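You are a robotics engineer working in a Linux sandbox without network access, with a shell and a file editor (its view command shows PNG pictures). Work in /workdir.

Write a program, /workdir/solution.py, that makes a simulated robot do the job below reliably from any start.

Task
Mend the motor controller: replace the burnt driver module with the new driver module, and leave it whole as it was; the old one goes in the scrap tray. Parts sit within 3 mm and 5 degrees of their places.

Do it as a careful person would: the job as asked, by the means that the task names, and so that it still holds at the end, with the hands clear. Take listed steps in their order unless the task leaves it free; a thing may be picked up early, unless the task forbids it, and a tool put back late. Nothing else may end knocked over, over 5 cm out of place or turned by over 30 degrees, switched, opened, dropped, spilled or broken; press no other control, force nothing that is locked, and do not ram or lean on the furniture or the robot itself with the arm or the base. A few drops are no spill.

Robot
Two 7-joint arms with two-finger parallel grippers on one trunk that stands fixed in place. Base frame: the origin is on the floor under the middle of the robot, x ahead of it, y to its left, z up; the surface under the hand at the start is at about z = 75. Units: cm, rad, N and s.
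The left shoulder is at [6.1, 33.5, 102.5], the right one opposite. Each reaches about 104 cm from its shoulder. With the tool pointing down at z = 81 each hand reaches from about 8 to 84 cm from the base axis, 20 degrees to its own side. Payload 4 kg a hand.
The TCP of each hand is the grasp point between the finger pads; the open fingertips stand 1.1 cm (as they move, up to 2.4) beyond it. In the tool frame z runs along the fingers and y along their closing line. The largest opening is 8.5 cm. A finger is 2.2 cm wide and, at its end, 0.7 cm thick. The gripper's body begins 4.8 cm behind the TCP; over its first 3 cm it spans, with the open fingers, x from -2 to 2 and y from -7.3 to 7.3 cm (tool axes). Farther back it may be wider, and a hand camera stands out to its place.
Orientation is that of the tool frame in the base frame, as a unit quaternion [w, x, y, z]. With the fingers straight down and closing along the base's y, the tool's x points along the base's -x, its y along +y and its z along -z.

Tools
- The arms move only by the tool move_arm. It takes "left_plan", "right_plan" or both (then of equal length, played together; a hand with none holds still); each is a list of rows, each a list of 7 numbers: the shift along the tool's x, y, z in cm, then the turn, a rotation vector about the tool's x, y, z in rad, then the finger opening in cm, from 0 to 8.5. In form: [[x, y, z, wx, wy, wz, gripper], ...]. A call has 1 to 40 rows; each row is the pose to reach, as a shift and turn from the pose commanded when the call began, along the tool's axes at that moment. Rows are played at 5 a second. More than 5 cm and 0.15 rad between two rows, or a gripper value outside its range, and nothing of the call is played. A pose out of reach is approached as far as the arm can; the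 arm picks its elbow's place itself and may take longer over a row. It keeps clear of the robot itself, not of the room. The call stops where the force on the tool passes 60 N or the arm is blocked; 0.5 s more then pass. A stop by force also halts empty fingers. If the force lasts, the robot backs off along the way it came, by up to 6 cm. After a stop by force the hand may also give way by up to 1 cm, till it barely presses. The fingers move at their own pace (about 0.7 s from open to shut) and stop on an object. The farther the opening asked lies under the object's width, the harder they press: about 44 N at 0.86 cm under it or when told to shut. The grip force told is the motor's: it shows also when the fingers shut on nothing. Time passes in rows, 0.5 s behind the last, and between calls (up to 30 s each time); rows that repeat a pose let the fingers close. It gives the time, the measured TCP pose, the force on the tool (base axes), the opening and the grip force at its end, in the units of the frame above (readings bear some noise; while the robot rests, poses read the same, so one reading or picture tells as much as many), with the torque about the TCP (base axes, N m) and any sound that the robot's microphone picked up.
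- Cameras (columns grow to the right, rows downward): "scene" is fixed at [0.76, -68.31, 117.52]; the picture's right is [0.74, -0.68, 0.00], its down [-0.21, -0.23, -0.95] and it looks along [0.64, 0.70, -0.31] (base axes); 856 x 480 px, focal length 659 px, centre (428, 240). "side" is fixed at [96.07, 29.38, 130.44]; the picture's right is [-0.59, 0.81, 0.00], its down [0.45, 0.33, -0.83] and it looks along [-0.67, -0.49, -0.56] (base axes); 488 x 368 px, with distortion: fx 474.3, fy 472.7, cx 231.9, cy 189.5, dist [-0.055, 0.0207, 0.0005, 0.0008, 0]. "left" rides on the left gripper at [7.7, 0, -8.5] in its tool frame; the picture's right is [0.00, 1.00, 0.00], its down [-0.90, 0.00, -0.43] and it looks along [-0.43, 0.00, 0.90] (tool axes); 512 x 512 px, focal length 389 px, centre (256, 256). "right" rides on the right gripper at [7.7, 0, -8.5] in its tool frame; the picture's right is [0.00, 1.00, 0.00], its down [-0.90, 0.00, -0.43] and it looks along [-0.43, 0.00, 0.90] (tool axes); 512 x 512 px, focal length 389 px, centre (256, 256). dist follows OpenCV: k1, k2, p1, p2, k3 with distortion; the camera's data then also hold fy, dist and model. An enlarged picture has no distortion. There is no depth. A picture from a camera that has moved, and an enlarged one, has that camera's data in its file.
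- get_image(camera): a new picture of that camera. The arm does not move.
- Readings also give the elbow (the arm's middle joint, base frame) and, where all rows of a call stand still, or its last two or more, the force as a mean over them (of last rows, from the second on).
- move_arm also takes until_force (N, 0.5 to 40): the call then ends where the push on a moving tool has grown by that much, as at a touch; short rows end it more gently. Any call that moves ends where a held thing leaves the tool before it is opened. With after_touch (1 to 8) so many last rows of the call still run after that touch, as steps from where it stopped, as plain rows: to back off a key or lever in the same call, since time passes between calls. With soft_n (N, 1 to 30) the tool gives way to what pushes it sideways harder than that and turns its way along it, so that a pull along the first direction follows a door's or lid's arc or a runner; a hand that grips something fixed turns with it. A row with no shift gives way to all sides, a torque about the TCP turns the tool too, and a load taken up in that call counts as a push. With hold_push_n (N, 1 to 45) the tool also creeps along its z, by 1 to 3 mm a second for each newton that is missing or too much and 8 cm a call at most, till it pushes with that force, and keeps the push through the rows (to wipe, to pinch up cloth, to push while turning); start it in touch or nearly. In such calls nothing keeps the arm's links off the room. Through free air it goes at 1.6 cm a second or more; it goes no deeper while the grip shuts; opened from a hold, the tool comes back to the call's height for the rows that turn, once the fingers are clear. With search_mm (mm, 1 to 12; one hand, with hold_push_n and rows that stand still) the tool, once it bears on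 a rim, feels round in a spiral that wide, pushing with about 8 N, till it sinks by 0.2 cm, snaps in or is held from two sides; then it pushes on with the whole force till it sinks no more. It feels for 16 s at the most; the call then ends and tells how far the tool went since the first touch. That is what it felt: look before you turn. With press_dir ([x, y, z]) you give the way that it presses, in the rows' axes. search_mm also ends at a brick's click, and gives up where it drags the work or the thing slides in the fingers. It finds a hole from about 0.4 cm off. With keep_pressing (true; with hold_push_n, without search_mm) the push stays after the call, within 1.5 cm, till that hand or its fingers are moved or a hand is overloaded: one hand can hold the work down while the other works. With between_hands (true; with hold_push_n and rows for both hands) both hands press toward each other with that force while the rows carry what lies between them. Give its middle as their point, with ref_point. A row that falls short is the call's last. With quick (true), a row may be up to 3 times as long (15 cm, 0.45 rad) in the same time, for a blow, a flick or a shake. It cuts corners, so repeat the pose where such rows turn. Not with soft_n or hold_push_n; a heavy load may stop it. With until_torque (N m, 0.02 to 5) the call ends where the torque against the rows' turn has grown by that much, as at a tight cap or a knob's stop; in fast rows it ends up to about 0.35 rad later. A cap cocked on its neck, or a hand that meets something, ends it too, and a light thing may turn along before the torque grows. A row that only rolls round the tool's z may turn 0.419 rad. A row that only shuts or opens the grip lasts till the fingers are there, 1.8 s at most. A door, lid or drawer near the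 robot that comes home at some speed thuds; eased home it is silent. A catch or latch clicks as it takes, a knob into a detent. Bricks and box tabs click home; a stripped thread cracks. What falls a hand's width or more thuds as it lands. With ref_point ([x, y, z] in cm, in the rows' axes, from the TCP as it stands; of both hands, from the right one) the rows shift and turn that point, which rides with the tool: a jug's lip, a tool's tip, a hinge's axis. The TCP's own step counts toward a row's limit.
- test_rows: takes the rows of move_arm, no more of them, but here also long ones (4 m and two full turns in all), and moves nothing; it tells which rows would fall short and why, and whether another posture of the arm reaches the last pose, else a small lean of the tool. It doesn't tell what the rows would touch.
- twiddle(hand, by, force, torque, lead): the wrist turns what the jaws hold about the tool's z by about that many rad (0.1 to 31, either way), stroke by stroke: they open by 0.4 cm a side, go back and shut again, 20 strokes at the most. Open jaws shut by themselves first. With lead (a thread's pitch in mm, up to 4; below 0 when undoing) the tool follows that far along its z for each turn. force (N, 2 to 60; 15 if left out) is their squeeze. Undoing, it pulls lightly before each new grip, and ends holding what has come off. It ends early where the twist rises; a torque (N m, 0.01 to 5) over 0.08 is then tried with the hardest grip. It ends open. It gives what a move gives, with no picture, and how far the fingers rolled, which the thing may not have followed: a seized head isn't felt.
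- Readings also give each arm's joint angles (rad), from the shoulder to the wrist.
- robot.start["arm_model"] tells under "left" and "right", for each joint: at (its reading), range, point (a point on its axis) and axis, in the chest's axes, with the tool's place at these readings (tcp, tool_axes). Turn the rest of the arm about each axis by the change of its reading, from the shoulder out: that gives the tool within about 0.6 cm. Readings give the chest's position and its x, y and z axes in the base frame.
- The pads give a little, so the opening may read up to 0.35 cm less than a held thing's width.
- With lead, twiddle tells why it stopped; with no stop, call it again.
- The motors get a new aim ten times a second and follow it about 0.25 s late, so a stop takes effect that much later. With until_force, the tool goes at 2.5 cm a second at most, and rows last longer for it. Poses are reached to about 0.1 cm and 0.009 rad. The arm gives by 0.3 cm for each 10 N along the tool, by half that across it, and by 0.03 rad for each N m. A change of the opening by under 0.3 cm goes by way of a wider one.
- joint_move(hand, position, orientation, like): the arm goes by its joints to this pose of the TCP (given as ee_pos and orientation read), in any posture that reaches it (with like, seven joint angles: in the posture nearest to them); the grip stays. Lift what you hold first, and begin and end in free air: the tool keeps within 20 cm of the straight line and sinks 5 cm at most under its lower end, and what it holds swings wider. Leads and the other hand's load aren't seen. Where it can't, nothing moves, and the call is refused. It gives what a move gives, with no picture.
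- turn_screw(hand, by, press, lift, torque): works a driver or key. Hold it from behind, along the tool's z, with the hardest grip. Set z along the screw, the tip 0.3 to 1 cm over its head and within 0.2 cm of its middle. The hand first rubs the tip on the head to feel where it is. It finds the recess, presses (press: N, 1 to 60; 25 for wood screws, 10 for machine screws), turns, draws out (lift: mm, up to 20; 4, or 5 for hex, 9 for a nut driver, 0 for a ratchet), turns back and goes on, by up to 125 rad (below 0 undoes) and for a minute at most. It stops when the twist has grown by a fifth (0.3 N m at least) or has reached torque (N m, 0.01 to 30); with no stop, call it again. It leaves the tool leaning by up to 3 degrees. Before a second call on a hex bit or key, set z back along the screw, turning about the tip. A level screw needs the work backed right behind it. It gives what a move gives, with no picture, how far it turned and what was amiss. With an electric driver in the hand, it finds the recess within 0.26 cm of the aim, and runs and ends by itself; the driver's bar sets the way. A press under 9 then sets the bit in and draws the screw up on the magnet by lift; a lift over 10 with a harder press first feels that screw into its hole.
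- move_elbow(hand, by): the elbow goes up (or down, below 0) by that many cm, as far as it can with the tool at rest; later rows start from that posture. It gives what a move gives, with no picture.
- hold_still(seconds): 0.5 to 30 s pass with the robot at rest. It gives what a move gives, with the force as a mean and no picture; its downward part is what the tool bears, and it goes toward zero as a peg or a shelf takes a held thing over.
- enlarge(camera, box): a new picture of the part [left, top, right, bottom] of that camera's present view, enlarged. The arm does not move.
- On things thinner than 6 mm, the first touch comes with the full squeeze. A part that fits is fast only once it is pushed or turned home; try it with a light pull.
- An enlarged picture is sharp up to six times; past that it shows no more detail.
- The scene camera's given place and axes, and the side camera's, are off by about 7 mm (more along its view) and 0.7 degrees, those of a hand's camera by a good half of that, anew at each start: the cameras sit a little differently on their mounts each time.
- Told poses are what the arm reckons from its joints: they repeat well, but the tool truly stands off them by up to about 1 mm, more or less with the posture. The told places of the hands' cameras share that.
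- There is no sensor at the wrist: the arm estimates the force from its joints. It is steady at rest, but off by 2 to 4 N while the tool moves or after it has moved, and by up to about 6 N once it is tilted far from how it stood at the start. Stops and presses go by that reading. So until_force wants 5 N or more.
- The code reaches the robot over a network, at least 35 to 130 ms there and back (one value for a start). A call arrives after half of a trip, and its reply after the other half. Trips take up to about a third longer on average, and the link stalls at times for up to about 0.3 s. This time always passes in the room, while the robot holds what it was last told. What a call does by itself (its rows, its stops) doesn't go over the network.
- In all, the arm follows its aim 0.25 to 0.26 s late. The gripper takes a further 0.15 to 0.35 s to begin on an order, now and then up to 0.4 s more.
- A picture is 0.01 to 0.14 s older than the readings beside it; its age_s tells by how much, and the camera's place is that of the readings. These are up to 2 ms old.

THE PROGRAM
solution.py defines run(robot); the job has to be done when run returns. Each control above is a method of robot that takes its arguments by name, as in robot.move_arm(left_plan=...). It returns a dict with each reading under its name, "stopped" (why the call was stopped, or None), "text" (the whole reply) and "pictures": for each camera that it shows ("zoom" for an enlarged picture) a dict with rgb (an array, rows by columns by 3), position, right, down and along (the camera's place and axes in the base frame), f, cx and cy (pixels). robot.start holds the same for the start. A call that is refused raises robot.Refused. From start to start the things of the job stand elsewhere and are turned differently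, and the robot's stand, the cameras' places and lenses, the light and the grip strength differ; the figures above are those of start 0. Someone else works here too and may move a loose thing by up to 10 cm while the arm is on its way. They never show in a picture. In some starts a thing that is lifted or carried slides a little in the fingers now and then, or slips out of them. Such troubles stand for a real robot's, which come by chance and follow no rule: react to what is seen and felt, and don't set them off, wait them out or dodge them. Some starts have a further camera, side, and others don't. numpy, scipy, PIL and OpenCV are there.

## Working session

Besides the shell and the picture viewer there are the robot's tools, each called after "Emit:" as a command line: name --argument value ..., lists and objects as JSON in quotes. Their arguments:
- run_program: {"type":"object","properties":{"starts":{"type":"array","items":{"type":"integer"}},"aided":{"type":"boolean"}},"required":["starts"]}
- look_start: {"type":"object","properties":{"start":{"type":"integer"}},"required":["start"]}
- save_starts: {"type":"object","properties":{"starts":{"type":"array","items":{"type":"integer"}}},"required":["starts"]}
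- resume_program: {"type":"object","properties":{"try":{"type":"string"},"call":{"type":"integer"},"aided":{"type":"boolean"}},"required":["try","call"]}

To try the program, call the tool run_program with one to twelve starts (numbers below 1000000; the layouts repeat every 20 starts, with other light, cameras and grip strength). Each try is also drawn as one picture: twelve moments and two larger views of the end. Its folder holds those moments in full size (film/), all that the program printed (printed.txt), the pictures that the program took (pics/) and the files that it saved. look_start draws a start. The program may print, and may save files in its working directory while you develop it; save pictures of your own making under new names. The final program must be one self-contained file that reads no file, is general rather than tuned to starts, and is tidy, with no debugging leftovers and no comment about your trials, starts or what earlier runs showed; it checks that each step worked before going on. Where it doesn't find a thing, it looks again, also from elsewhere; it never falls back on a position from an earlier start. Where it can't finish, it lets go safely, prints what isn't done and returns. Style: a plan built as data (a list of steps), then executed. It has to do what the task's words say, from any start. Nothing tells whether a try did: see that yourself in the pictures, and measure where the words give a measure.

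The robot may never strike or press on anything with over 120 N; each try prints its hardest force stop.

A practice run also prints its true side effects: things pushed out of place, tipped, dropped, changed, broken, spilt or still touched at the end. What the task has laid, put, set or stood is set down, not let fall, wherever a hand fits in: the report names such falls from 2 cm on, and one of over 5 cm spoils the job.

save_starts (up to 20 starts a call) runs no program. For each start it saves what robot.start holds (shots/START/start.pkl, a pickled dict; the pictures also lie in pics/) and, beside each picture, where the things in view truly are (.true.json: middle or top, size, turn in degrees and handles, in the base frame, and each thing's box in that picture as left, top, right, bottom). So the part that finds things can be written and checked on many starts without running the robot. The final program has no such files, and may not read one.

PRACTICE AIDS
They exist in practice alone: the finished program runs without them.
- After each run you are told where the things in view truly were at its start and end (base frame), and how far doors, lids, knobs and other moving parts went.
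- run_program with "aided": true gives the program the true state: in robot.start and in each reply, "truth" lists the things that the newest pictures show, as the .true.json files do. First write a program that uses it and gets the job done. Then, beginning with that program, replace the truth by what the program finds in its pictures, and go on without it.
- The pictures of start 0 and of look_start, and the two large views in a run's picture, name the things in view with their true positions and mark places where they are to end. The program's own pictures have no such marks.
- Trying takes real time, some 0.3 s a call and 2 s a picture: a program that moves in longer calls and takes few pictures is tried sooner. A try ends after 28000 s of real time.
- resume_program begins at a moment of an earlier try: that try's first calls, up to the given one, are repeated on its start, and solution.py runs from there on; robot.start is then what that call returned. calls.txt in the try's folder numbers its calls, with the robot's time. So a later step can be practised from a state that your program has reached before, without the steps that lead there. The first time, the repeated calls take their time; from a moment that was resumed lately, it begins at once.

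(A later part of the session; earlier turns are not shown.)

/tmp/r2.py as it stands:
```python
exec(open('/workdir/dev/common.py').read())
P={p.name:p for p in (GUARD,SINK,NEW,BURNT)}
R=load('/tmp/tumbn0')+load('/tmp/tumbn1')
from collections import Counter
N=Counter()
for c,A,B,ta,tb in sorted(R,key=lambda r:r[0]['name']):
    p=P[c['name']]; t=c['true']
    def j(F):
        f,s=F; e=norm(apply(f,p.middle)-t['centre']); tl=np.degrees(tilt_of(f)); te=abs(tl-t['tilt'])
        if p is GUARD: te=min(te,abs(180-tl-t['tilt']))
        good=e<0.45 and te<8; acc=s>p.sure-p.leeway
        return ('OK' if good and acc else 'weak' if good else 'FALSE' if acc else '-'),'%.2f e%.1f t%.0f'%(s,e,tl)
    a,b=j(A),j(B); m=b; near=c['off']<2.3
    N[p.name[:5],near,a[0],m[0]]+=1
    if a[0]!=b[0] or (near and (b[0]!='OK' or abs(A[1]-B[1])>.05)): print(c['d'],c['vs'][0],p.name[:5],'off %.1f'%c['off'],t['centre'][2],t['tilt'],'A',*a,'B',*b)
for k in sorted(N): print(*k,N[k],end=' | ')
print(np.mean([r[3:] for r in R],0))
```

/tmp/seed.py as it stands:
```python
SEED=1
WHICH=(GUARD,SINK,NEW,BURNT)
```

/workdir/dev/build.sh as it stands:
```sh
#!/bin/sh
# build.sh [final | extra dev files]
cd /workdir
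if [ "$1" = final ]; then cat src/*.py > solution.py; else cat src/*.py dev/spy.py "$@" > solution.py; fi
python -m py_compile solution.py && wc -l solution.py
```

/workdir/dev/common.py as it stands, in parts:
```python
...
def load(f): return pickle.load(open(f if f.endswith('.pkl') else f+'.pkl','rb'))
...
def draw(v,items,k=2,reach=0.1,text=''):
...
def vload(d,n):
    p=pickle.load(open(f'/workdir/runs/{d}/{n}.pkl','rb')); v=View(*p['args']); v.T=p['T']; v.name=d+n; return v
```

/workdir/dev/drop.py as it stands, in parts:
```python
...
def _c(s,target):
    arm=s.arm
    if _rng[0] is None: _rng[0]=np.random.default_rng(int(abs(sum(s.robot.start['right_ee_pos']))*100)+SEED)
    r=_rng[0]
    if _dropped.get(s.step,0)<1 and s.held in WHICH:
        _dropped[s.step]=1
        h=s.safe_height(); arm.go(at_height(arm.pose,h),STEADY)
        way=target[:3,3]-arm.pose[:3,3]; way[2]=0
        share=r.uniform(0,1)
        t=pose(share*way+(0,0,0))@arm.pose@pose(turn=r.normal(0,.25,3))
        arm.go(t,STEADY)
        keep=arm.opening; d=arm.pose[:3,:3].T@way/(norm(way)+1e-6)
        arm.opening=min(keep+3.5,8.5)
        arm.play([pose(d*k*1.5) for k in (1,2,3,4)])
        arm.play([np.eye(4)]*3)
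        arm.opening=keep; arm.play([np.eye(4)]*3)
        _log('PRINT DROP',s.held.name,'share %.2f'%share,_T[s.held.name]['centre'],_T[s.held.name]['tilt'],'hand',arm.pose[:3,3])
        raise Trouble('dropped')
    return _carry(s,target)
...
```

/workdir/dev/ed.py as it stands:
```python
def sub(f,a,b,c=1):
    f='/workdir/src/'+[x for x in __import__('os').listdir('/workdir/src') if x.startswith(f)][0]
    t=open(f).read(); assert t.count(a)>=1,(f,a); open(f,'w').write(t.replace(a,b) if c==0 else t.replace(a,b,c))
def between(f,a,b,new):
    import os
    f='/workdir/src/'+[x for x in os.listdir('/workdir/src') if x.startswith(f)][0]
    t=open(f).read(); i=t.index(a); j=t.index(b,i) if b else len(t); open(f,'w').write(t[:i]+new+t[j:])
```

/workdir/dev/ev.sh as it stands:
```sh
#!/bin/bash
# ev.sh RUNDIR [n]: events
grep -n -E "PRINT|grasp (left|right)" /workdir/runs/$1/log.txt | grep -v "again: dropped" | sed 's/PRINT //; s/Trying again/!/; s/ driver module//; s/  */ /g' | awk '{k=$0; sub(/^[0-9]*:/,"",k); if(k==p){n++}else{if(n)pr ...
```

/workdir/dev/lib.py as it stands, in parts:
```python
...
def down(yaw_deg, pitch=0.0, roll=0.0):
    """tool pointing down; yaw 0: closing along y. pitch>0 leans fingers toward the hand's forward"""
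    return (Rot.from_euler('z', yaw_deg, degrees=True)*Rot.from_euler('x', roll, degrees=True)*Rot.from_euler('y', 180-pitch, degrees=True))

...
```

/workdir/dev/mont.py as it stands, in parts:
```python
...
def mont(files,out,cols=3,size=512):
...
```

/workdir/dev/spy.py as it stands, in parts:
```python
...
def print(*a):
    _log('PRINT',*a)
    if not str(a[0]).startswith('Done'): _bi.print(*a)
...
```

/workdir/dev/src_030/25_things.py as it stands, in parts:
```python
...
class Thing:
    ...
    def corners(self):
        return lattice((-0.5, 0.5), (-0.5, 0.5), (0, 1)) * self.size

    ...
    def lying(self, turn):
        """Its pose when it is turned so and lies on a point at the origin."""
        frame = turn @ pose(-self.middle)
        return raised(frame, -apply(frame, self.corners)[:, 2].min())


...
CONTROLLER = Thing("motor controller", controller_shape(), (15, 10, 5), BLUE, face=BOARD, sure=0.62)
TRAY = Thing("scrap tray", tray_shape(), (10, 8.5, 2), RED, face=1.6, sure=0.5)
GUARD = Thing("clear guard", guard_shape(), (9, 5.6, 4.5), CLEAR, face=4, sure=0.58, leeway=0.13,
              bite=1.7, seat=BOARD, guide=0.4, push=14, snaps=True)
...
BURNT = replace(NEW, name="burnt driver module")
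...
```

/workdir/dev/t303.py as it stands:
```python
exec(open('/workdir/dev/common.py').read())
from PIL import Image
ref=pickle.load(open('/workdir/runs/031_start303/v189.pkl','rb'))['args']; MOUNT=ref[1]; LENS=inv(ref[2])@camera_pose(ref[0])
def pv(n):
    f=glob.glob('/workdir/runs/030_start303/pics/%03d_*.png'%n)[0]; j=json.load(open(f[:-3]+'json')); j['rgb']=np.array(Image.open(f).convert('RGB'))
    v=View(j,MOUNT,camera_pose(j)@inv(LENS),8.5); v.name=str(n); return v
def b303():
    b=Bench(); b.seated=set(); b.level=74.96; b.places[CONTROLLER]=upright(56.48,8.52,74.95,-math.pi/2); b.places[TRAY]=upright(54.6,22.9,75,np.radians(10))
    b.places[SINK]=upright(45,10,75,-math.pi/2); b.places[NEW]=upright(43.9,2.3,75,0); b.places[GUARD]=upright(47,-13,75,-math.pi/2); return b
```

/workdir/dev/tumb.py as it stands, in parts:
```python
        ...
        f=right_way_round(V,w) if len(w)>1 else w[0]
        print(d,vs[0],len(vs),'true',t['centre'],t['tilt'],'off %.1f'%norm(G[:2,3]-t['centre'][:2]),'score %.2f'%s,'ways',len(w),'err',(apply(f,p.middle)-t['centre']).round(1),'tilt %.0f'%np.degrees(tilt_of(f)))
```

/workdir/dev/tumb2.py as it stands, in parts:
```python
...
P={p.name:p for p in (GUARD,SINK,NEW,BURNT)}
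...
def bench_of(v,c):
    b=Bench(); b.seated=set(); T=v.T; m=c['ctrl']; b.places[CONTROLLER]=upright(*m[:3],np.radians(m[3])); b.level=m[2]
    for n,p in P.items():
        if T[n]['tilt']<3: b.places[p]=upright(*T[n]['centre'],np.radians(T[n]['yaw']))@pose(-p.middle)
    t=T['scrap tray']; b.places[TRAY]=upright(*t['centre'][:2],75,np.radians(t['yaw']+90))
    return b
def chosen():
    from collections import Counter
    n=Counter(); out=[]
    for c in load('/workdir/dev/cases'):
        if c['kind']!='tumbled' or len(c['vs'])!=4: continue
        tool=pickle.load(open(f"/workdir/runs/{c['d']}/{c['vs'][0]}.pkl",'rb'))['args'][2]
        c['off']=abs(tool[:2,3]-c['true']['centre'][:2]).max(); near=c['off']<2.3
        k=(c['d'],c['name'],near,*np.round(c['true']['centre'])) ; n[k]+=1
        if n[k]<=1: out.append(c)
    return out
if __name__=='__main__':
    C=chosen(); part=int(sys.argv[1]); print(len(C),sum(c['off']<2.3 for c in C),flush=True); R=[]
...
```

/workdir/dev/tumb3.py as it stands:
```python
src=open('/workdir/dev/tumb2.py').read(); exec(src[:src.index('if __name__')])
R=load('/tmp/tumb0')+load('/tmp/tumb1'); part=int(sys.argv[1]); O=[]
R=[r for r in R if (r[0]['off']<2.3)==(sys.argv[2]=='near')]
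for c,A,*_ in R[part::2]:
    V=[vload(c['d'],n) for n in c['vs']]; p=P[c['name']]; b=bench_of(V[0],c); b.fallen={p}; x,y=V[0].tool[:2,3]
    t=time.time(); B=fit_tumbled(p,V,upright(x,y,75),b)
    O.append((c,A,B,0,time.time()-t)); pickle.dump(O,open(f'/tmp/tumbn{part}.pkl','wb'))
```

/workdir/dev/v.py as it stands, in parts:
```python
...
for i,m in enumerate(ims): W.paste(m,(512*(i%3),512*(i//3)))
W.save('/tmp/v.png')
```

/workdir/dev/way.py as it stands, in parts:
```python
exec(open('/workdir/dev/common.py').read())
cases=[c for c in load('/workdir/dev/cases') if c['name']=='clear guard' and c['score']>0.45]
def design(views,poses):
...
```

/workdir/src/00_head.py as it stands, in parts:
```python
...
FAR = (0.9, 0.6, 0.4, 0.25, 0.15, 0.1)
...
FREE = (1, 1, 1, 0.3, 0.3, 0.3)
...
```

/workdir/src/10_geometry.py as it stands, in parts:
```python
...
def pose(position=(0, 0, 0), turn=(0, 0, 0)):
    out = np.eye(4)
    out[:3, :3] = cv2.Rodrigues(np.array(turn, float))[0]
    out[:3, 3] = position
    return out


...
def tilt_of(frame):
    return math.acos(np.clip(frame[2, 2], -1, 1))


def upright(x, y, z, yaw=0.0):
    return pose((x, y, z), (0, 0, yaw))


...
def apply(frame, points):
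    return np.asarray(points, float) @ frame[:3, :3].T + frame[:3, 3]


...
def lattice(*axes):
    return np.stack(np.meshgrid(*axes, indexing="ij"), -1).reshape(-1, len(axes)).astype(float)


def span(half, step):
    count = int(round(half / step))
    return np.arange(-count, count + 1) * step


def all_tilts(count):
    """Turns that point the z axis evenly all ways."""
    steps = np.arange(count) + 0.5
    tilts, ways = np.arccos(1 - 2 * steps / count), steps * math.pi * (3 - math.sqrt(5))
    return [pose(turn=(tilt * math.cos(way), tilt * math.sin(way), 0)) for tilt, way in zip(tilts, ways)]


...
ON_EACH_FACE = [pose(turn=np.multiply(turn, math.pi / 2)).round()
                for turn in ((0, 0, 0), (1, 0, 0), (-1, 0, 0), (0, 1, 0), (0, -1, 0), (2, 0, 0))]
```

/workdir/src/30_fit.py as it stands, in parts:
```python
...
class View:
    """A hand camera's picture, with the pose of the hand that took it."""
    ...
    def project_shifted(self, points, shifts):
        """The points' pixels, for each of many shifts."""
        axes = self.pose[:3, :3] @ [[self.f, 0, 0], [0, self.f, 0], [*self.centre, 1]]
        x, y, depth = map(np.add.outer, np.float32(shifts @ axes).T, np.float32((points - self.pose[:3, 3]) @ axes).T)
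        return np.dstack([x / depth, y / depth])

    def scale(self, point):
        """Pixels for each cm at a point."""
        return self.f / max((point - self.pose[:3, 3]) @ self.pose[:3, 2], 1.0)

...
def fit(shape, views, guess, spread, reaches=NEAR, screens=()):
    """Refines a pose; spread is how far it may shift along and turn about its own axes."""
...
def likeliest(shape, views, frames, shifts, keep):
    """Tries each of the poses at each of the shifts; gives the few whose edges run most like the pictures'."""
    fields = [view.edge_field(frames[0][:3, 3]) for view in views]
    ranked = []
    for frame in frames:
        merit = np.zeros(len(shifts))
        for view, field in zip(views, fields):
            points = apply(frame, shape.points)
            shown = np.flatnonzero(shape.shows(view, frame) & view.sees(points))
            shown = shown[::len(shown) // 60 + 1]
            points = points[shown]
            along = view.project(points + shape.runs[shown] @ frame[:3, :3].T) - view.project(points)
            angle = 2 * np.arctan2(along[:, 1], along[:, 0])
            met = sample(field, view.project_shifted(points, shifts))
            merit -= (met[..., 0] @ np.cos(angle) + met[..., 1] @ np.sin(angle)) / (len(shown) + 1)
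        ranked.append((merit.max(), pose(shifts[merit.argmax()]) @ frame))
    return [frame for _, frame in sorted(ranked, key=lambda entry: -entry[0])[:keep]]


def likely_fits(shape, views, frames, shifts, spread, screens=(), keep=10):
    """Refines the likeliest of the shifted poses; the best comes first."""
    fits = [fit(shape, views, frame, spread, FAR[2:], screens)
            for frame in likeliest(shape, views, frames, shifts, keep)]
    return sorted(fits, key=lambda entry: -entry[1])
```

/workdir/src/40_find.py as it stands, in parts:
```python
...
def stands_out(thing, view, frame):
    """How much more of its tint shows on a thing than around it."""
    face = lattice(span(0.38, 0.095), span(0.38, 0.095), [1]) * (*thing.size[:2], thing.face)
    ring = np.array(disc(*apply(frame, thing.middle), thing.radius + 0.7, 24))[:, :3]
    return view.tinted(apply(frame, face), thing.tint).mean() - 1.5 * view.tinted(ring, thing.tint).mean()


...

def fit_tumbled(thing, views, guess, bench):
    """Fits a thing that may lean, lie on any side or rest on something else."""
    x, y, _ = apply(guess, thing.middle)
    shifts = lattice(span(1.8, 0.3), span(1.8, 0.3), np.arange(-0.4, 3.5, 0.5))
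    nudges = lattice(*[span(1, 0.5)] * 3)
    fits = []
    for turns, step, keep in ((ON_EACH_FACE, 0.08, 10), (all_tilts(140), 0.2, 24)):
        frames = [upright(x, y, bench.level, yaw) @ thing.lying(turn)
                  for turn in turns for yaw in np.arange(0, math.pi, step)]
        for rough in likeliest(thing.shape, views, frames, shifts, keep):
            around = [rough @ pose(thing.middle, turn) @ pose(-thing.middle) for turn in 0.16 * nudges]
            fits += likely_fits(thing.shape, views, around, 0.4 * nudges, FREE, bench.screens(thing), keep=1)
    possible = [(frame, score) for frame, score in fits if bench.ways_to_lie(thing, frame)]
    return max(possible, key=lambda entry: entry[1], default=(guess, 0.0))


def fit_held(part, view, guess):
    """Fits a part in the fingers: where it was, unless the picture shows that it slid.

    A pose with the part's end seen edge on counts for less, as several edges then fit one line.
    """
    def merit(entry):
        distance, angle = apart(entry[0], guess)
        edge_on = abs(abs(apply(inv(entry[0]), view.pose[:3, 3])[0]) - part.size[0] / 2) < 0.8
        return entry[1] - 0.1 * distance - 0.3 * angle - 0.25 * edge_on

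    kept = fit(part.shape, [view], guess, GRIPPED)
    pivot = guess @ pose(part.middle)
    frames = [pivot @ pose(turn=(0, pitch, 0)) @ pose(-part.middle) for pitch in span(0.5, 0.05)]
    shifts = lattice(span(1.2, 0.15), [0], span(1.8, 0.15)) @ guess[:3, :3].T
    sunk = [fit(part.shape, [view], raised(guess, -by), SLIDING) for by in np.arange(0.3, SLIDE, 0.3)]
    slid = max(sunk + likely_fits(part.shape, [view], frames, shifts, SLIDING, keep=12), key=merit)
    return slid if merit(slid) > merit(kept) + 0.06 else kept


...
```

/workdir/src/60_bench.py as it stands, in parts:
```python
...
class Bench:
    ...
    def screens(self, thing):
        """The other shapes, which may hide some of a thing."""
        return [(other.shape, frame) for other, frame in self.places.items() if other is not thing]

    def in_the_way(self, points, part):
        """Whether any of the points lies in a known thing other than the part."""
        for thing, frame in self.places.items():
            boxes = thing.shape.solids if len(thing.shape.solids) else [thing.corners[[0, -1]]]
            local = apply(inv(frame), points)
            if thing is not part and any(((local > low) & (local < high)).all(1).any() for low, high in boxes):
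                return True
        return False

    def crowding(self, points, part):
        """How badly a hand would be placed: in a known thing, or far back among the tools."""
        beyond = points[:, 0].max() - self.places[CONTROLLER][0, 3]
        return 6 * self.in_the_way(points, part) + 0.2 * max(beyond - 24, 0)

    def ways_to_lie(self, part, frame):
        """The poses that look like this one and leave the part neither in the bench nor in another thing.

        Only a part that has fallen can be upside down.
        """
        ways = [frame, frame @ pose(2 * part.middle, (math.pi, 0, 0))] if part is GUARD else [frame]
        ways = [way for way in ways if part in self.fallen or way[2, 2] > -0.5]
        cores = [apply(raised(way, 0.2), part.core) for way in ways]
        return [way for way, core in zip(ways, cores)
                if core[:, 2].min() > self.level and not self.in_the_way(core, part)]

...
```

```bash
cd /workdir && cat > /tmp/e.py <<'E'
exec(open('/workdir/dev/ed.py').read())
sub('10','"""Turns that point the z axis evenly all ways."""','"""Turns that point the z axis evenly all ways, from up to down."""')
sub('40','''    fits = []
    for turns, step, keep in ((ON_EACH_FACE, 0.08, 10), (all_tilts(140), 0.2, 24)):
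        frames = [upright(x, y, bench.level, yaw) @ thing.lying(turn)
                  for turn in turns for yaw in np.arange(0, math.pi, step)]
''','''    leans = [pose(turn=turn) for turn in lattice(span(0.6, 0.2), span(0.6, 0.2), [0]) if norm(turn) < 0.7]
    kinds = [([face], 0.08, 2) for face in ON_EACH_FACE] + [(leans, 0.1, 12)]
    kinds += [(tilts, 0.2, 3) for tilts in np.array_split(all_tilts(140), 7)[1:]]
    fits = []
    for turns, step, keep in kinds:
        frames = [upright(x, y, bench.level, yaw) @ thing.lying(turn)
                  for turn in turns for yaw in np.arange(0, math.pi, step)]
''')
E
python /tmp/e.py; cat > /tmp/a.py <<'E'
exec(open('/workdir/dev/t303.py').read())
b=b303(); b.fallen={BURNT}
for ns in ((128,129,131,132),(208,209,212,213)):
    V=[pv(n) for n in ns]; G=upright(*V[0].tool[:2,3],75); t=time.time()
    f,s=fit_tumbled(BURNT,V,G,b); print(s,apply(f,BURNT.middle),f[2,:3],time.time()-t,[stands_out(BURNT,v,f) for v in V])
E
export OMP_NUM_THREADS=1 OPENBLAS_NUM_THREADS=1; python /tmp/a.py; (python dev/tumb3.py 0 near & python dev/tumb3.py 1 near; wait); python /tmp/r2.py
```

```text
0.8587377125535962 [57.661 12.415 78.996] [0.576 0.493 0.652] 33.41048979759216 [np.float64(0.44212962962962965), np.float64(-0.1875), np.float64(0.8518518518518519), np.float64(0.8518518518518519)]
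0.6438399571744841 [57.777 11.962 79.259] [-0.745  0.61   0.271] 29.910789012908936 [np.float64(1.0), np.float64(-0.3125), np.float64(0.875), np.float64(0.75)]
Still running in the background as job /tmp/bash_jobs.1000/82732d33a63f (pid 9553).
```

```bash
J=/tmp/bash_jobs.1000/82732d33a63f; for i in $(seq 57); do [ -f $J/rc ] && break; sleep 10; done; tail -n +3 $J/stdout | cut -c1-260; cat $J/stderr
```

```text
018_start19 v273 burnt off 0.1 76.3 180 A FALSE 0.88 e0.6 t1 B OK 0.88 e0.1 t179
018_start19 v245 burnt off 0.8 75.9 180 A OK 0.92 e0.0 t180 B - 0.54 e1.3 t101
013_start18 v394 clear off 0.4 78.2 84 A OK 0.57 e0.1 t84 B OK 0.71 e0.1 t84
017_start11 v383 clear off 2.0 79.3 4 A OK 0.55 e0.1 t177 B OK 0.63 e0.1 t4
017_start17 v051 clear off 0.3 79.2 0 A OK 0.64 e0.1 t180 B - 0.42 e2.2 t56
013_start17 v037 clear off 0.4 78.5 165 A OK 0.51 e0.2 t15 B OK 0.71 e0.1 t164
017_start12 v057 clear off 0.8 77.8 90 A OK 0.59 e0.2 t86 B OK 0.74 e0.1 t90
019_start23 v065 clear off 1.8 80.9 7 A - 0.44 e2.0 t2 B FALSE 0.49 e1.2 t179
017_start12 v043 clear off 0.8 78.3 29 A OK 0.69 e0.1 t30 B OK 0.75 e0.1 t29
017_start5 v373 clear off 1.0 79.3 5 A OK 0.46 e0.1 t2 B OK 0.64 e0.1 t4
018_start19 v044 clear off 1.5 81.2 26 A - 0.34 e4.0 t17 B - 0.36 e2.9 t74
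017_start11 v167 new d off 0.2 75.9 180 A OK 0.73 e0.2 t172 B OK 0.93 e0.1 t180
burnt True FALSE OK 1 | burnt True OK - 1 | burnt True OK OK 10 | clear True - - 1 | clear True - FALSE 1 | clear True OK - 1 | clear True OK OK 26 | heat  True OK OK 24 | new d True OK OK 15 | [ 0.    38.275]
```

```bash
cd /workdir && cat > /tmp/a.py <<'E'
src=open('/workdir/dev/tumb2.py').read(); exec(src[:src.index('if __name__')])
R=load('/tmp/tumb0')+load('/tmp/tumb1')
shifts = lattice(span(1.8, 0.3), span(1.8, 0.3), np.arange(-0.4, 3.5, 0.5)); nudges = lattice(*[span(1, 0.5)] * 3); ims=[]
for c,A,*_ in R:
    key=(c['d'],c['vs'][0])
    if key not in (('018_start19','v245'),('017_start17','v051'),('019_start23','v065'),('018_start19','v044')): continue
    V=[vload(c['d'],n) for n in c['vs']]; p=P[c['name']]; b=bench_of(V[0],c); b.fallen={p}; x,y=V[0].tool[:2,3]; T=c['true']['centre']
    print(key,T,x,y); ims+=[draw(V[k],[(p.shape,A[0])]) for k in (1,)]
    face=ON_EACH_FACE[5 if p is BURNT else 0]
    frames=[upright(x,y,b.level,yaw)@p.lying(face) for yaw in np.arange(0,math.pi,.08)]
    for rough in likeliest(p.shape,V,frames,shifts,3):
        around = [rough @ pose(p.middle, turn) @ pose(-p.middle) for turn in 0.16 * nudges]
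        n=likeliest(p.shape,V,around,0.4*nudges,1)[0]
        for nm,g in(('rough',rough),('nudged',n)):
            f,s=fit(p.shape,V,g,FREE,FAR[2:],b.screens(p))
            print('  ',nm,(apply(g,p.middle)-T).round(1),'t%.0f'%np.degrees(tilt_of(g)),'-> %.2f'%s,(apply(f,p.middle)-T).round(1),'t%.0f'%np.degrees(tilt_of(f)),len(b.ways_to_lie(p,f)),end='')
        print()
mont(ims,'/tmp/v.png',4,380)
E
python /tmp/a.py
```

```text
('017_start17', 'v051') [46.5, -6.5, 79.2] 46.80790186304391 -6.786397280947482
   rough [-1.2 -0.3 -1.5] t0 -> 0.49 [-1.3 -0.3 -1.6] t1 0   nudged [-1.4 -0.3 -1.9] t9 -> 0.34 [-1.5 -0.2 -1.8] t11 0
   rough [ 0.   0.  -0.5] t0 -> 0.40 [-0.1  0.  -0.2] t2 1   nudged [ 0.   0.2 -0.9] t10 -> 0.36 [ 0.   0.3 -0.8] t10 0
   rough [ 0.9 -0.3 -1.5] t0 -> 0.27 [ 0.9 -0.2 -1.4] t2 0   nudged [ 1.1 -0.1 -1.9] t10 -> 0.29 [ 1.1 -0.  -1.9] t10 0
('018_start19', 'v044') [52.7, -3.0, 81.2] 51.32203644202446 -1.4914904074319661
   rough [-2.3  1.2 -3.9] t0 -> 0.36 [-2.3  1.1 -3.9] t1 0   nudged [-2.7  1.4 -3.5] t10 -> 0.36 [-2.7  1.4 -3.5] t11 0
   rough [-2.   2.1 -4.4] t0 -> 0.45 [-2.   2.1 -4.6] t1 0   nudged [-2.2  1.7 -4.2] t10 -> 0.32 [-2.2  1.8 -4.1] t7 0
   rough [-2.3  1.2 -3.9] t0 -> 0.29 [-2.2  1.2 -3.9] t3 0   nudged [-2.7  1.4 -3.5] t10 -> 0.36 [-2.7  1.4 -3.5] t11 0
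('018_start19', 'v245') [50.7, 9.6, 75.9] 50.90815634436964 10.35695807910737
   rough [-0.1 -0.1  0.1] t180 -> 0.92 [-0.  0.  0.] t180 1   nudged [ 0.1  0.1 -0.3] t170 -> 0.69 [ 0.1  0.  -0.3] t166 0
   rough [-0.1 -0.1  0.1] t180 -> 0.92 [-0.  0.  0.] t180 1   nudged [ 0.1  0.1 -0.3] t170 -> 0.69 [ 0.1  0.  -0.3] t166 0
   rough [-0.1 -0.1 -0.4] t180 -> 0.73 [ 0.1 -0.  -0.2] t173 1   nudged [ 0.1  0.1 -0.6] t170 -> 0.66 [ 0.   0.2 -0.4] t165 0
('019_start23', 'v065') [56.0, 5.2, 80.9] 57.77232116020637 3.910397031470603
   rough [ 0.3 -0.4 -1.1] t0 -> 0.35 [ 0.2 -0.3 -1.1] t2 1   nudged [ 0.1 -0.2 -1.5] t5 -> 0.42 [ 0.  -0.2 -1.6] t4 1
   rough [ 0.3 -0.1 -1.6] t0 -> 0.42 [ 0.2 -0.2 -1.4] t1 1   nudged [ 0.1 -0.1 -1.8] t6 -> 0.37 [ 0.1 -0.1 -1.8] t8 1
   rough [-0.  -2.8 -4.1] t0 -> 0.35 [-0.1 -2.7 -4. ] t1 0   nudged [-0.  -2.4 -4.5] t9 -> 0.44 [-0.1 -2.4 -4.1] t9 0
```

View /tmp/v.png

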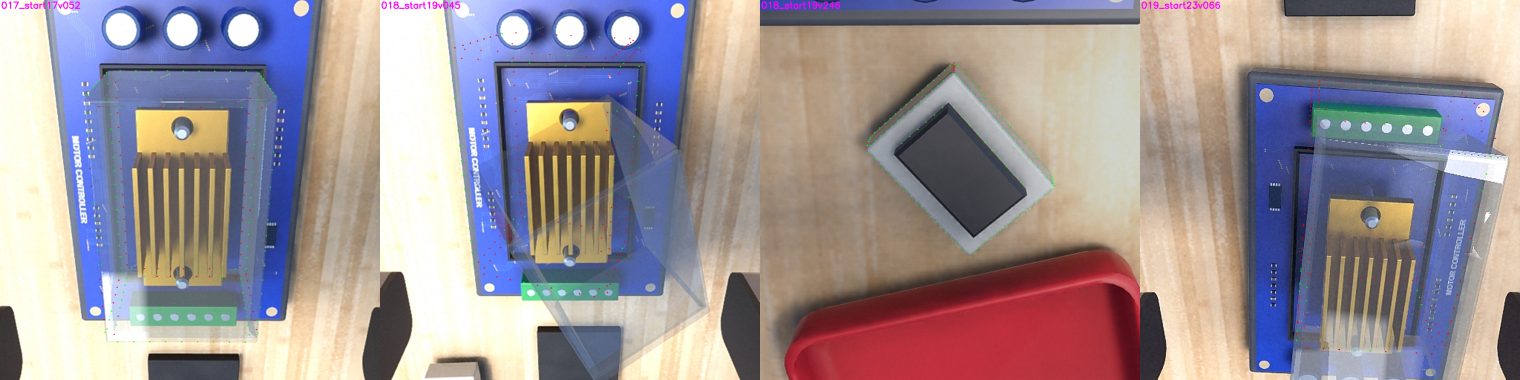

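```bash
cd /workdir && dev/ev.sh 018_start19 8; dev/ev.sh 019_start23 8; cat > /tmp/a.py <<'E'
src=open('/workdir/dev/tumb2.py').read(); exec(src[:src.index('if __name__')])
C=[c for c in load('/workdir/dev/cases') if c['kind']=='tumbled' and len(c['vs'])==4 and c['name']=='clear guard' and norm(np.subtract(c['true']['centre'][:2],c['ctrl'][:2]))<8]
from collections import Counter
n=Counter()
for c in C:
    V=[vload(c['d'],n) for n in c['vs']]; p=GUARD; T=c['true']['centre']; off=abs(V[0].tool[:2,3]-T[:2]).max()
    k=(c['d'],*T); 
    if off>3.5 or n[k]: continue
    n[k]+=1; b=bench_of(V[0],c); b.fallen={p}; tl=np.radians(c['true']['tilt'])
    frames=[upright(*T,yaw)@pose(turn=(tl*math.cos(a),tl*math.sin(a),0))@pose(-p.middle) for yaw in np.arange(0,math.pi,.06) for a in np.arange(0,2*math.pi,.06/max(math.sin(tl),.02))]
    f,s=likely_fits(p.shape,V,frames,np.zeros((1,3)),FREE,b.screens(p),keep=10)[0]
    print(c['d'],c['vs'][0],'off %.1f'%off,'tilt',c['true']['tilt'],'logged',c['score'],'true score %.2f'%s,(apply(f,p.middle)-T).round(1),'lowest %.1f'%(apply(f,p.corners)[:,2].min()-75),len(b.ways_to_lie(p,f)))
E
python /tmp/a.py
```

```text
33: grasp right 5.6 True regrasps 0.0 leans 0 0
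54:DROP clear guard share 0.00 [52.7, -3.0, 81.2] 26 hand [53.12 -7.34 85.42]
161:!: the clear guard is nowhere to be seen.
187: grasp right 5.6 True regrasps 0.0 leans 17 -0
223:Done: the clear guard aside on the bench.
231: grasp right 3.2 True regrasps 0.0 leans 0 0
251:DROP heat sink share 0.23 [40.2, 0.4, 76.0] 180 hand [42.78 0.29 84.73]
281: grasp right 7.2 False regrasps 1.0 leans -30 60
55: grasp left 5.6 True regrasps 0.0 leans 0 0
79:DROP clear guard share 0.11 [56.0, 5.2, 80.9] 7 hand [52.55 1.12 85.38]
117: grasp left 5.6 True regrasps 0.0 leans 0 0
122:!: the clear guard is no longer between the fingers.
133: grasp left 5.6 False regrasps 0.0 leans 45 45
173:Done: the clear guard aside on the bench.
181: grasp left 3.2 True regrasps 0.0 leans 0 0
202:DROP heat sink share 0.57 [65.2, 12.5, 76.6] 90 hand [62.97 11.88 84.65]
017_start11 v375 off 3.3 tilt 4 logged 0.49 true score 0.64 [ 0.   0.1 -0. ] lowest 1.8 1
017_start17 v051 off 0.3 tilt 0 logged 0.64 true score 0.61 [-0.  -0.  -0.1] lowest 1.9 1
017_start17 v564 off 1.0 tilt 0 logged 0.66 true score 0.66 [-0.  -0.  -0.1] lowest 2.1 1
017_start5 v373 off 1.0 tilt 5 logged 0.59 true score 0.66 [ 0.  -0.  -0.1] lowest 1.7 1
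018_start19 v044 off 1.5 tilt 26 logged 0.33 true score 0.58 [-0.1  0.  -0. ] lowest 1.9 1
018_start23 v053 off 2.1 tilt 29 logged 0.64 true score 0.64 [ 0. -0.  0.] lowest -0.0 2
019_start23 v065 off 1.8 tilt 7 logged 0.5 true score 0.68 [-0.  -0.  -0.1] lowest 3.0 1
```

```bash
cd /workdir && cat > /tmp/e.py <<'E'
exec(open('/workdir/dev/ed.py').read())
sub('30','''    """Tries each of the poses at each of the shifts; gives the few whose edges run most like the pictures'."""
''','''    """Tries each pose at each of the shifts, or of its own ones; gives the few that agree best with the pictures."""
''')
sub('30','''    for frame in frames:
        merit = np.zeros(len(shifts))
''','''    for frame, moves in zip(frames, np.broadcast_to(shifts, (len(frames), *np.shape(shifts)[-2:]))):
        merit = np.zeros(len(moves))
''')
sub('30','project_shifted(points, shifts))','project_shifted(points, moves))')
sub('30','pose(shifts[merit.argmax()])','pose(moves[merit.argmax()])')
between('60','    def in_the_way','    def crowding','''    def occupied(self, points, part):
        """Which of the points lie in a known thing other than the part."""
        inside = np.zeros(len(points), bool)
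        for thing, frame in self.places.items():
            if thing is not part:
                local = apply(inv(frame), points)
                for low, high in thing.shape.solids if len(thing.shape.solids) else [thing.corners[[0, -1]]]:
                    inside |= ((local > low) & (local < high)).all(1)
        return inside

    def landings(self, part, frames):
        """For each pose on the bench, the shifts that put the part on what is known to be near, or a bit above."""
        cell, half = 0.15, 9
        across, middle = span(half, cell), apply(frames[0], part.middle)[:2]
        heights = self.level + np.arange(0, 6.5, 0.2)
        filled = self.occupied(lattice(middle[0] + across, middle[1] + across, heights), part)
        relief = np.where(filled.reshape(len(across), len(across), -1), heights, self.level).max(2)
        sideways, above = lattice(span(1.8, 0.3), span(1.8, 0.3)), lattice([0], [0], np.arange(-0.4, 2.5, 0.4))
        for frame in frames:
            core = apply(frame, part.core)
            row, column = np.rint((core[:, None, :2] + sideways - middle + half) / cell).astype(int).T
            lift = (relief[row, column] - core[:, 2]).max(1, initial=0)
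            yield (np.c_[sideways, lift] + above[:, None]).reshape(-1, 3)

''')
sub('60','self.in_the_way(points, part)','self.occupied(points, part).any()')
sub('60','self.in_the_way(core, part)','self.occupied(core, part).any()')
between('40','def fit_tumbled','def fit_held','''def fit_tumbled(part, views, guess, bench):
    """Fits a part that may lie on any side, lean any way or rest on something else."""
    x, y, _ = apply(guess, part.middle)
    leans = [pose(turn=turn) for turn in lattice(span(0.6, 0.2), span(0.6, 0.2), [0]) if norm(turn) < 0.7]
    kinds = [([face], 0.08, 2) for face in ON_EACH_FACE] + [(leans, 0.1, 10)]
    kinds += [(tilts, 0.2, 4) for tilts in np.array_split(all_tilts(140), 7)[1:]]
    nudges = lattice(*[span(1, 0.5)] * 3)
    starts = []
    for turns, step, keep in kinds:
        frames = [upright(x, y, bench.level, yaw) @ part.lying(turn)
                  for turn in turns for yaw in np.arange(0, math.pi, step)]
        for rough in likeliest(part.shape, views, frames, list(bench.landings(part, frames)), keep):
            around = [rough @ pose(part.middle, turn) @ pose(-part.middle) for turn in 0.14 * nudges]
            starts += [rough] + likeliest(part.shape, views, around, 0.3 * nudges, keep=1)
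    fits = [fit(part.shape, views, start, FREE, FAR[2:], bench.screens(part)) for start in starts]
    possible = [(frame, score) for frame, score in fits if bench.ways_to_lie(part, frame)]
    return max(possible, key=lambda entry: entry[1], default=(guess, 0.0))


''')
# one function again for callers that refine at once
E
python /tmp/e.py; cat > /tmp/a.py <<'E'
exec(open('/workdir/dev/t303.py').read())
b=b303(); b.fallen={BURNT}
for ns in ((128,129,131,132),(208,209,212,213)):
    V=[pv(n) for n in ns]; G=upright(*V[0].tool[:2,3],75); t=time.time()
    f,s=fit_tumbled(BURNT,V,G,b); print(s,apply(f,BURNT.middle),f[2,:3],time.time()-t)
E
cat > /tmp/b.py <<'E'
src=open('/workdir/dev/tumb2.py').read(); exec(src[:src.index('if __name__')])
for c,A,*_ in load('/tmp/tumb0')+load('/tmp/tumb1'):
    key=(c['d'],c['vs'][0])
    if key not in (('018_start19','v245'),('017_start17','v051'),('019_start23','v065'),('018_start19','v044')): continue
    V=[vload(c['d'],n) for n in c['vs']]; p=P[c['name']]; b=bench_of(V[0],c); b.fallen={p}; x,y=V[0].tool[:2,3]; T=c['true']['centre']
    f,s=fit_tumbled(p,V,upright(x,y,75),b); print(key,s,(apply(f,p.middle)-T).round(1),'t%.0f'%np.degrees(tilt_of(f)))
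E
export OMP_NUM_THREADS=1 OPENBLAS_NUM_THREADS=1; (python /tmp/a.py & python /tmp/b.py; wait)
```

```text
0.8547355539030377 [57.661 12.415 78.997] [0.576 0.494 0.652] 42.009997606277466
0.7708501382994435 [57.781 11.949 79.307] [0.37  0.893 0.256] 41.54774808883667
('017_start17', 'v051') 0.5779829025268555 [-0.1 -0.  -0.1] t1
('018_start19', 'v044') 0.4541802704334259 [-2.3  1.6 -1. ] t91
('018_start19', 'v245') 0.9218184590271491 [-0.  0.  0.] t180
('019_start23', 'v065') 0.6800820231437683 [-0.  -0.  -0.1] t7
```

```bash
cd /workdir && cat > /tmp/hp.py <<'E'
_ef=View.edge_field
def ef(s,p):
    f=_ef(s,p); return f-cv2.GaussianBlur(f,(0,0),0.5*s.scale(p))
View.edge_field=ef
E
sed "s#^for c,A#exec(open('/tmp/hp.py').read())\nfor c,A#" /tmp/b.py > /tmp/b2.py; sed "s#^b=b303#exec(open('/tmp/hp.py').read())\nb=b303#" /tmp/a.py > /tmp/a2.py
export OMP_NUM_THREADS=1 OPENBLAS_NUM_THREADS=1; (python /tmp/a2.py & python /tmp/b2.py; wait)
```

```text
0.8547355539030377 [57.661 12.415 78.997] [0.576 0.494 0.652] 43.72914099693298
0.770068518370119 [57.794 11.959 79.247] [0.355 0.9   0.253] 43.49143719673157
('017_start17', 'v051') 0.5512250661849976 [-0.  -0.  -0.1] t2
('018_start19', 'v044') 0.4541802704334259 [-2.3  1.6 -1. ] t91
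('018_start19', 'v245') 0.9218184590271491 [-0.  0.  0.] t180
('019_start23', 'v065') 0.46204203367233276 [-0.  -0.9 -1.6] t2
```

```bash
cd /workdir && sed -i "s/^R=\[r for r in R if .*/R=sorted(R,key=lambda r:r[0]['off']>2.3)/" dev/tumb3.py; export OMP_NUM_THREADS=1 OPENBLAS_NUM_THREADS=1; (nohup nice python dev/tumb3.py 0 >/tmp/o0 2>&1 &); (nohup nice python dev/tumb3.py 1 >/tmp/o1 2>&1 &); sleep 5
python - <<'E'
exec(open('/workdir/dev/ed.py').read())
sub('25','leeway=0.13','leeway=0.08')
t=open('/workdir/dev/drop.py').read()
t=t.replace("share=r.uniform(0,1)\n","""share=r.uniform(0,1)
        if OVER:
            ok=[k for k in np.linspace(0,1,50) if norm((arm.pose[:3,3]+k*way+2*way/(norm(way)+1e-6)-s.bench.places[CONTROLLER][:3,3])[:2])<7]
            if ok: share=r.choice(ok)
""")
open('/workdir/dev/drop.py','w').write(t)
E
printf 'SEED=2\nOVER=True\nWHICH=(GUARD,SINK,NEW,BURNT)\n' > /tmp/seed.py; dev/build.sh /tmp/seed.py dev/drop.py; awk 'length>120' src/*.py
```

```text
1633 solution.py
```

Emit:
run_program --starts '[2,3,9,12,16,17]' --aided true

```text
start 2: the program ran to its end; ended at 2137 s after 663 calls; force stops 0; side effects: none; picture: runs/032_start2/film.png
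truly, at the start (base frame, cm): heat sink middle [61.5, 3.5, 79.7], turned -90.0 degrees; new driver module middle [55.8, -20.7, 75.9], turned 154.0 degrees; clear guard middle [61.5, 3.5, 79.1], turned -90.0 degrees; burnt driver module middle [61.5, 3.5, 77.8], turned -90.0 degrees; scrap top [61.8, 21.0, 75.4], turned -105.0 degrees; scrap tray middle [61.8, 21.0, 76.0], turned -105.0 degrees; module pad middle [62.0, -10.0, 75.3], turned -90.0 degrees; motor controller middle [61.5, 3.5, 77.5], turned -90.0 degrees
truly, at the end (base frame, cm): heat sink middle [61.0, 3.7, 79.7], turned -90.0 degrees; new driver module middle [61.0, 3.7, 77.8], turned -90.0 degrees; clear guard middle [61.0, 3.7, 79.1], turned -90.0 degrees; burnt driver module middle [61.7, 20.7, 76.3], turned -107.0 degrees; scrap top [61.7, 20.8, 75.4], turned -105.0 degrees; scrap tray middle [61.7, 20.8, 76.0], turned -105.0 degrees
truly, parts that move: extractor rotor turns from 0 (shut) to 360 (open) degrees: 0 at the start, 0 to 0 on the way, 0 at the end

start 3: the program ran to its end; ended at 1333 s after 558 calls; force stops 0; side effects: none; picture: runs/032_start3/film.png
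truly, at the start (base frame, cm): heat sink middle [56.5, 8.5, 79.7], turned -90.0 degrees; new driver module middle [43.9, 2.3, 75.9], turned -1.0 degrees; clear guard middle [56.5, 8.5, 79.1], turned -90.0 degrees; burnt driver module middle [56.5, 8.5, 77.8], turned -90.0 degrees; scrap top [54.6, 22.9, 75.4], turned -80.0 degrees; module pad middle [57.0, -5.0, 75.3], turned -90.0 degrees; scrap tray middle [54.6, 22.9, 76.0], turned -80.0 degrees; solder wire dispenser middle [68.5, -32.8, 75.8], turned 2.0 degrees; motor controller middle [56.5, 8.5, 77.5], turned -90.0 degrees; magnifying glass middle [77.0, 30.0, 75.9], turned -160.0 degrees; controller board middle [77.0, -20.0, 75.8], turned -83.0 degrees; black needle probe middle [70.9, 63.6, 78.3], turned -90.0 degrees; sensor board middle [77.0, -33.0, 75.6], turned -96.0 degrees; knurled nut middle [77.0, 57.0, 75.7], turned -90.0 degrees; cross screwdriver middle [79.0, -1.5, 76.5], turned -175.0 degrees; antistatic brush middle [87.2, -9.0, 75.6], turned -172.0 degrees
truly, at the end (base frame, cm): heat sink middle [56.4, 8.6, 79.7], turned -89.0 degrees; new driver module middle [56.5, 8.5, 77.8], turned -90.0 degrees; clear guard middle [56.5, 8.5, 79.1], turned -90.0 degrees; burnt driver module middle [54.7, 22.9, 76.3], turned -38.0 degrees; scrap top [54.6, 22.9, 75.4], turned -80.0 degrees; scrap tray middle [54.6, 22.9, 76.0], turned -80.0 degrees; solder wire dispenser middle [68.5, -32.8, 75.8], turned 2.0 degrees
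truly, parts that move: extractor rotor turns from 0 (shut) to 360 (open) degrees: 0 at the start, 0 to 0 on the way, 0 at the end; fume extractor switch turns from -12 (shut) to 12 (open) degrees: -12 at the start, -12 to -12 on the way, -12 at the end

start 9: the program ran to its end; ended at 1844 s after 790 calls; force stops 0; side effects: none; picture: runs/032_start9/film.png
truly, at the start (base frame, cm): heat sink middle [61.5, -1.5, 79.7], turned -90.0 degrees; new driver module middle [59.6, -16.7, 76.2], turned 75.0 degrees; clear guard middle [61.5, -1.5, 79.1], turned -90.0 degrees; burnt driver module middle [61.5, -1.5, 77.8], turned -90.0 degrees; scrap top [58.3, 17.7, 75.4], turned -70.0 degrees; module pad middle [63.3, -16.7, 75.3], turned -83.0 degrees; scrap tray middle [58.3, 17.7, 76.0], turned -70.0 degrees; motor controller middle [61.5, -1.5, 77.5], turned -90.0 degrees; solder wire dispenser middle [73.5, -42.8, 75.8], turned 2.0 degrees; controller board middle [82.0, -30.0, 75.8], turned -83.0 degrees
truly, at the end (base frame, cm): heat sink middle [61.5, -1.5, 79.7], turned -90.0 degrees; new driver module middle [61.4, -1.5, 77.8], turned -89.0 degrees; clear guard middle [61.4, -1.5, 79.1], turned 90.0 degrees; burnt driver module middle [58.4, 17.6, 76.3], turned -115.0 degrees; scrap top [58.3, 17.7, 75.4], turned -70.0 degrees; scrap tray middle [58.3, 17.7, 76.0], turned -70.0 degrees
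Giving up: it failed time after time.

start 12: the program ran to its end; ended at 1727 s after 678 calls; force stops 0; side effects: none; picture: runs/032_start12/film.png
truly, at the start (base frame, cm): heat sink middle [46.5, -6.5, 79.7], turned -90.0 degrees; new driver module middle [58.6, -8.5, 75.9], turned -175.0 degrees; clear guard middle [46.5, -6.5, 79.1], turned -90.0 degrees; burnt driver module middle [46.5, -6.5, 77.8], turned -90.0 degrees; scrap top [47.1, 8.7, 75.4], turned -107.0 degrees; module pad middle [47.0, -20.0, 75.3], turned -90.0 degrees; scrap tray middle [47.1, 8.7, 76.0], turned -107.0 degrees; motor controller middle [46.5, -6.5, 77.5], turned -90.0 degrees; controller board middle [67.0, -35.0, 75.8], turned -83.0 degrees; solder wire dispenser middle [58.5, -47.8, 75.8], turned 2.0 degrees; magnifying glass middle [67.0, 15.0, 75.9], turned -160.0 degrees; cross screwdriver middle [69.0, -16.5, 76.5], turned -175.0 degrees; sensor board middle [67.0, -48.0, 75.6], turned -96.0 degrees; antistatic brush middle [77.2, -24.0, 75.6], turned -172.0 degrees
truly, at the end (base frame, cm): heat sink middle [46.5, -6.5, 79.7], turned -90.0 degrees; new driver module middle [46.5, -6.5, 77.8], turned -90.0 degrees; clear guard middle [46.5, -6.5, 79.1], turned -90.0 degrees; burnt driver module middle [47.1, 8.7, 76.3], turned -161.0 degrees; scrap top [47.1, 8.7, 75.4], turned -107.0 degrees; debug plug middle [61.0, 42.0, 76.2], turned -90.0 degrees; module pad middle [47.0, -20.0, 75.3], turned -90.0 degrees; solder wire dispenser middle [58.5, -47.8, 75.8], turned 2.0 degrees; controller board middle [67.0, -35.0, 75.8], turned -83.0 degrees; sensor board middle [67.0, -48.0, 75.6], turned -96.0 degrees; scrap tray middle [47.1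, 8.7, 76.0], turned -107.0 degrees

start 16: the program ran to its end; ended at 1389 s after 557 calls; force stops 0; side effects: none; picture: runs/032_start16/film.png
truly, at the start (base frame, cm): heat sink middle [56.5, -11.5, 79.7], turned -90.0 degrees; new driver module middle [64.3, -24.7, 75.9], turned 103.0 degrees; clear guard middle [56.5, -11.5, 79.1], turned -90.0 degrees; burnt driver module middle [56.5, -11.5, 77.8], turned -90.0 degrees; scrap top [53.9, 4.8, 75.4], turned -111.0 degrees; module pad middle [57.0, -25.0, 75.3], turned -90.0 degrees; scrap tray middle [53.9, 4.8, 76.0], turned -111.0 degrees; motor controller middle [56.5, -11.5, 77.5], turned -90.0 degrees; magnifying glass middle [77.0, 10.0, 75.9], turned -160.0 degrees; debug plug middle [71.0, 37.0, 76.2], turned -90.0 degrees; black needle probe middle [70.9, 43.6, 78.3], turned -90.0 degrees; cross screwdriver middle [79.0, -21.5, 76.5], turned -175.0 degrees; controller board middle [77.0, -40.0, 75.8], turned -83.0 degrees; knurled nut middle [77.0, 37.0, 75.7], turned -90.0 degrees; green needle probe middle [75.1, 43.6, 78.3], turned -90.0 degrees; yellow needle probe middle [70.9, 47.2, 78.3], turned -90.0 degrees
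truly, at the end (base frame, cm): heat sink middle [56.4, -11.5, 79.7], turned -90.0 degrees; new driver module middle [56.4, -11.6, 77.8], turned -90.0 degrees; clear guard middle [56.4, -11.6, 79.1], turned -90.0 degrees; burnt driver module middle [54.1, 5.2, 76.9], turned 138.0 degrees; scrap top [53.9, 4.8, 75.4], turned -111.0 degrees; module pad middle [57.0, -25.0, 75.3], turned -90.0 degrees; black needle probe middle [70.9, 43.6, 78.3], turned -90.0 degrees; yellow needle probe middle [70.9, 47.2, 78.3], turned -90.0 degrees; red needle probe middle [70.9, 50.8, 78.3], turned -90.0 degrees; debug plug middle [71.0, 37.0, 76.2], turned -90.0 degrees; white needle probe middle [70.9, 54.4, 78.3], turned -90.0 degrees; motor controller middle [56.4, -11.6, 77.5], turned -90.0 degrees
truly, parts that move: fume extractor switch turns from -12 (shut) to 12 (open) degrees: -12 at the start, -12 to -12 on the way, -12 at the end; extractor rotor turns from 0 (shut) to 360 (open) degrees: 0 at the start, 0 to 0 on the way, 0 at the end

start 17: the program ran to its end; ended at 1447 s after 584 calls; force stops 0; side effects: none; picture: runs/032_start17/film.png
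truly, at the start (base frame, cm): heat sink middle [46.5, -6.5, 79.7], turned -90.0 degrees; new driver module middle [65.8, -3.6, 75.9], turned 67.0 degrees; clear guard middle [46.5, -6.5, 79.1], turned -90.0 degrees; burnt driver module middle [46.5, -6.5, 77.8], turned -90.0 degrees; scrap top [38.6, 9.1, 75.4], turned -68.0 degrees; module pad middle [47.0, -20.0, 75.3], turned -90.0 degrees; scrap tray middle [38.6, 9.1, 76.0], turned -68.0 degrees; motor controller middle [46.5, -6.5, 77.5], turned -90.0 degrees; controller board middle [67.0, -35.0, 75.8], turned -83.0 degrees; cross screwdriver middle [69.0, -16.5, 76.5], turned -175.0 degrees; magnifying glass middle [67.0, 15.0, 75.9], turned -160.0 degrees; solder wire dispenser middle [58.5, -47.8, 75.8], turned 2.0 degrees; antistatic brush middle [77.2, -24.0, 75.6], turned -172.0 degrees; sensor board middle [67.0, -48.0, 75.6], turned -96.0 degrees; debug plug middle [61.0, 42.0, 76.2], turned -90.0 degrees
truly, at the end (base frame, cm): heat sink middle [46.6, -6.4, 79.7], turned -89.0 degrees; new driver module middle [46.5, -6.4, 77.8], turned -90.0 degrees; clear guard middle [46.5, -6.4, 79.1], turned -90.0 degrees; burnt driver module middle [38.7, 9.4, 76.3], turned -139.0 degrees; scrap top [38.4, 9.6, 75.4], turned -73.0 degrees; black needle probe middle [60.9, 48.6, 78.3], turned -90.0 degrees; yellow needle probe middle [60.9, 52.2, 78.3], turned -90.0 degrees; module pad middle [47.0, -20.0, 75.3], turned -90.0 degrees; debug plug middle [61.0, 42.0, 76.2], turned -90.0 degrees; solder wire dispenser middle [58.5, -47.8, 75.8], turned 2.0 degrees; probe holder middle [63.0, 54.0, 76.9], turned -90.0 degrees; knurled nut middle [67.0, 42.0, 75.7], turned -90.0 degrees; controller board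 middle [67.0, -35.0, 75.8], turned -83.0 degrees; scrap tray middle [38.4, 9.6, 76.0], turned -73.0 degrees; sensor board middle [67.0, -48.0, 75.6], turned -96.0 degrees
truly, parts that move: extractor rotor turns from 0 (shut) to 360 (open) degrees: 0 at the start, 0 to 0 on the way, 0 at the end
```

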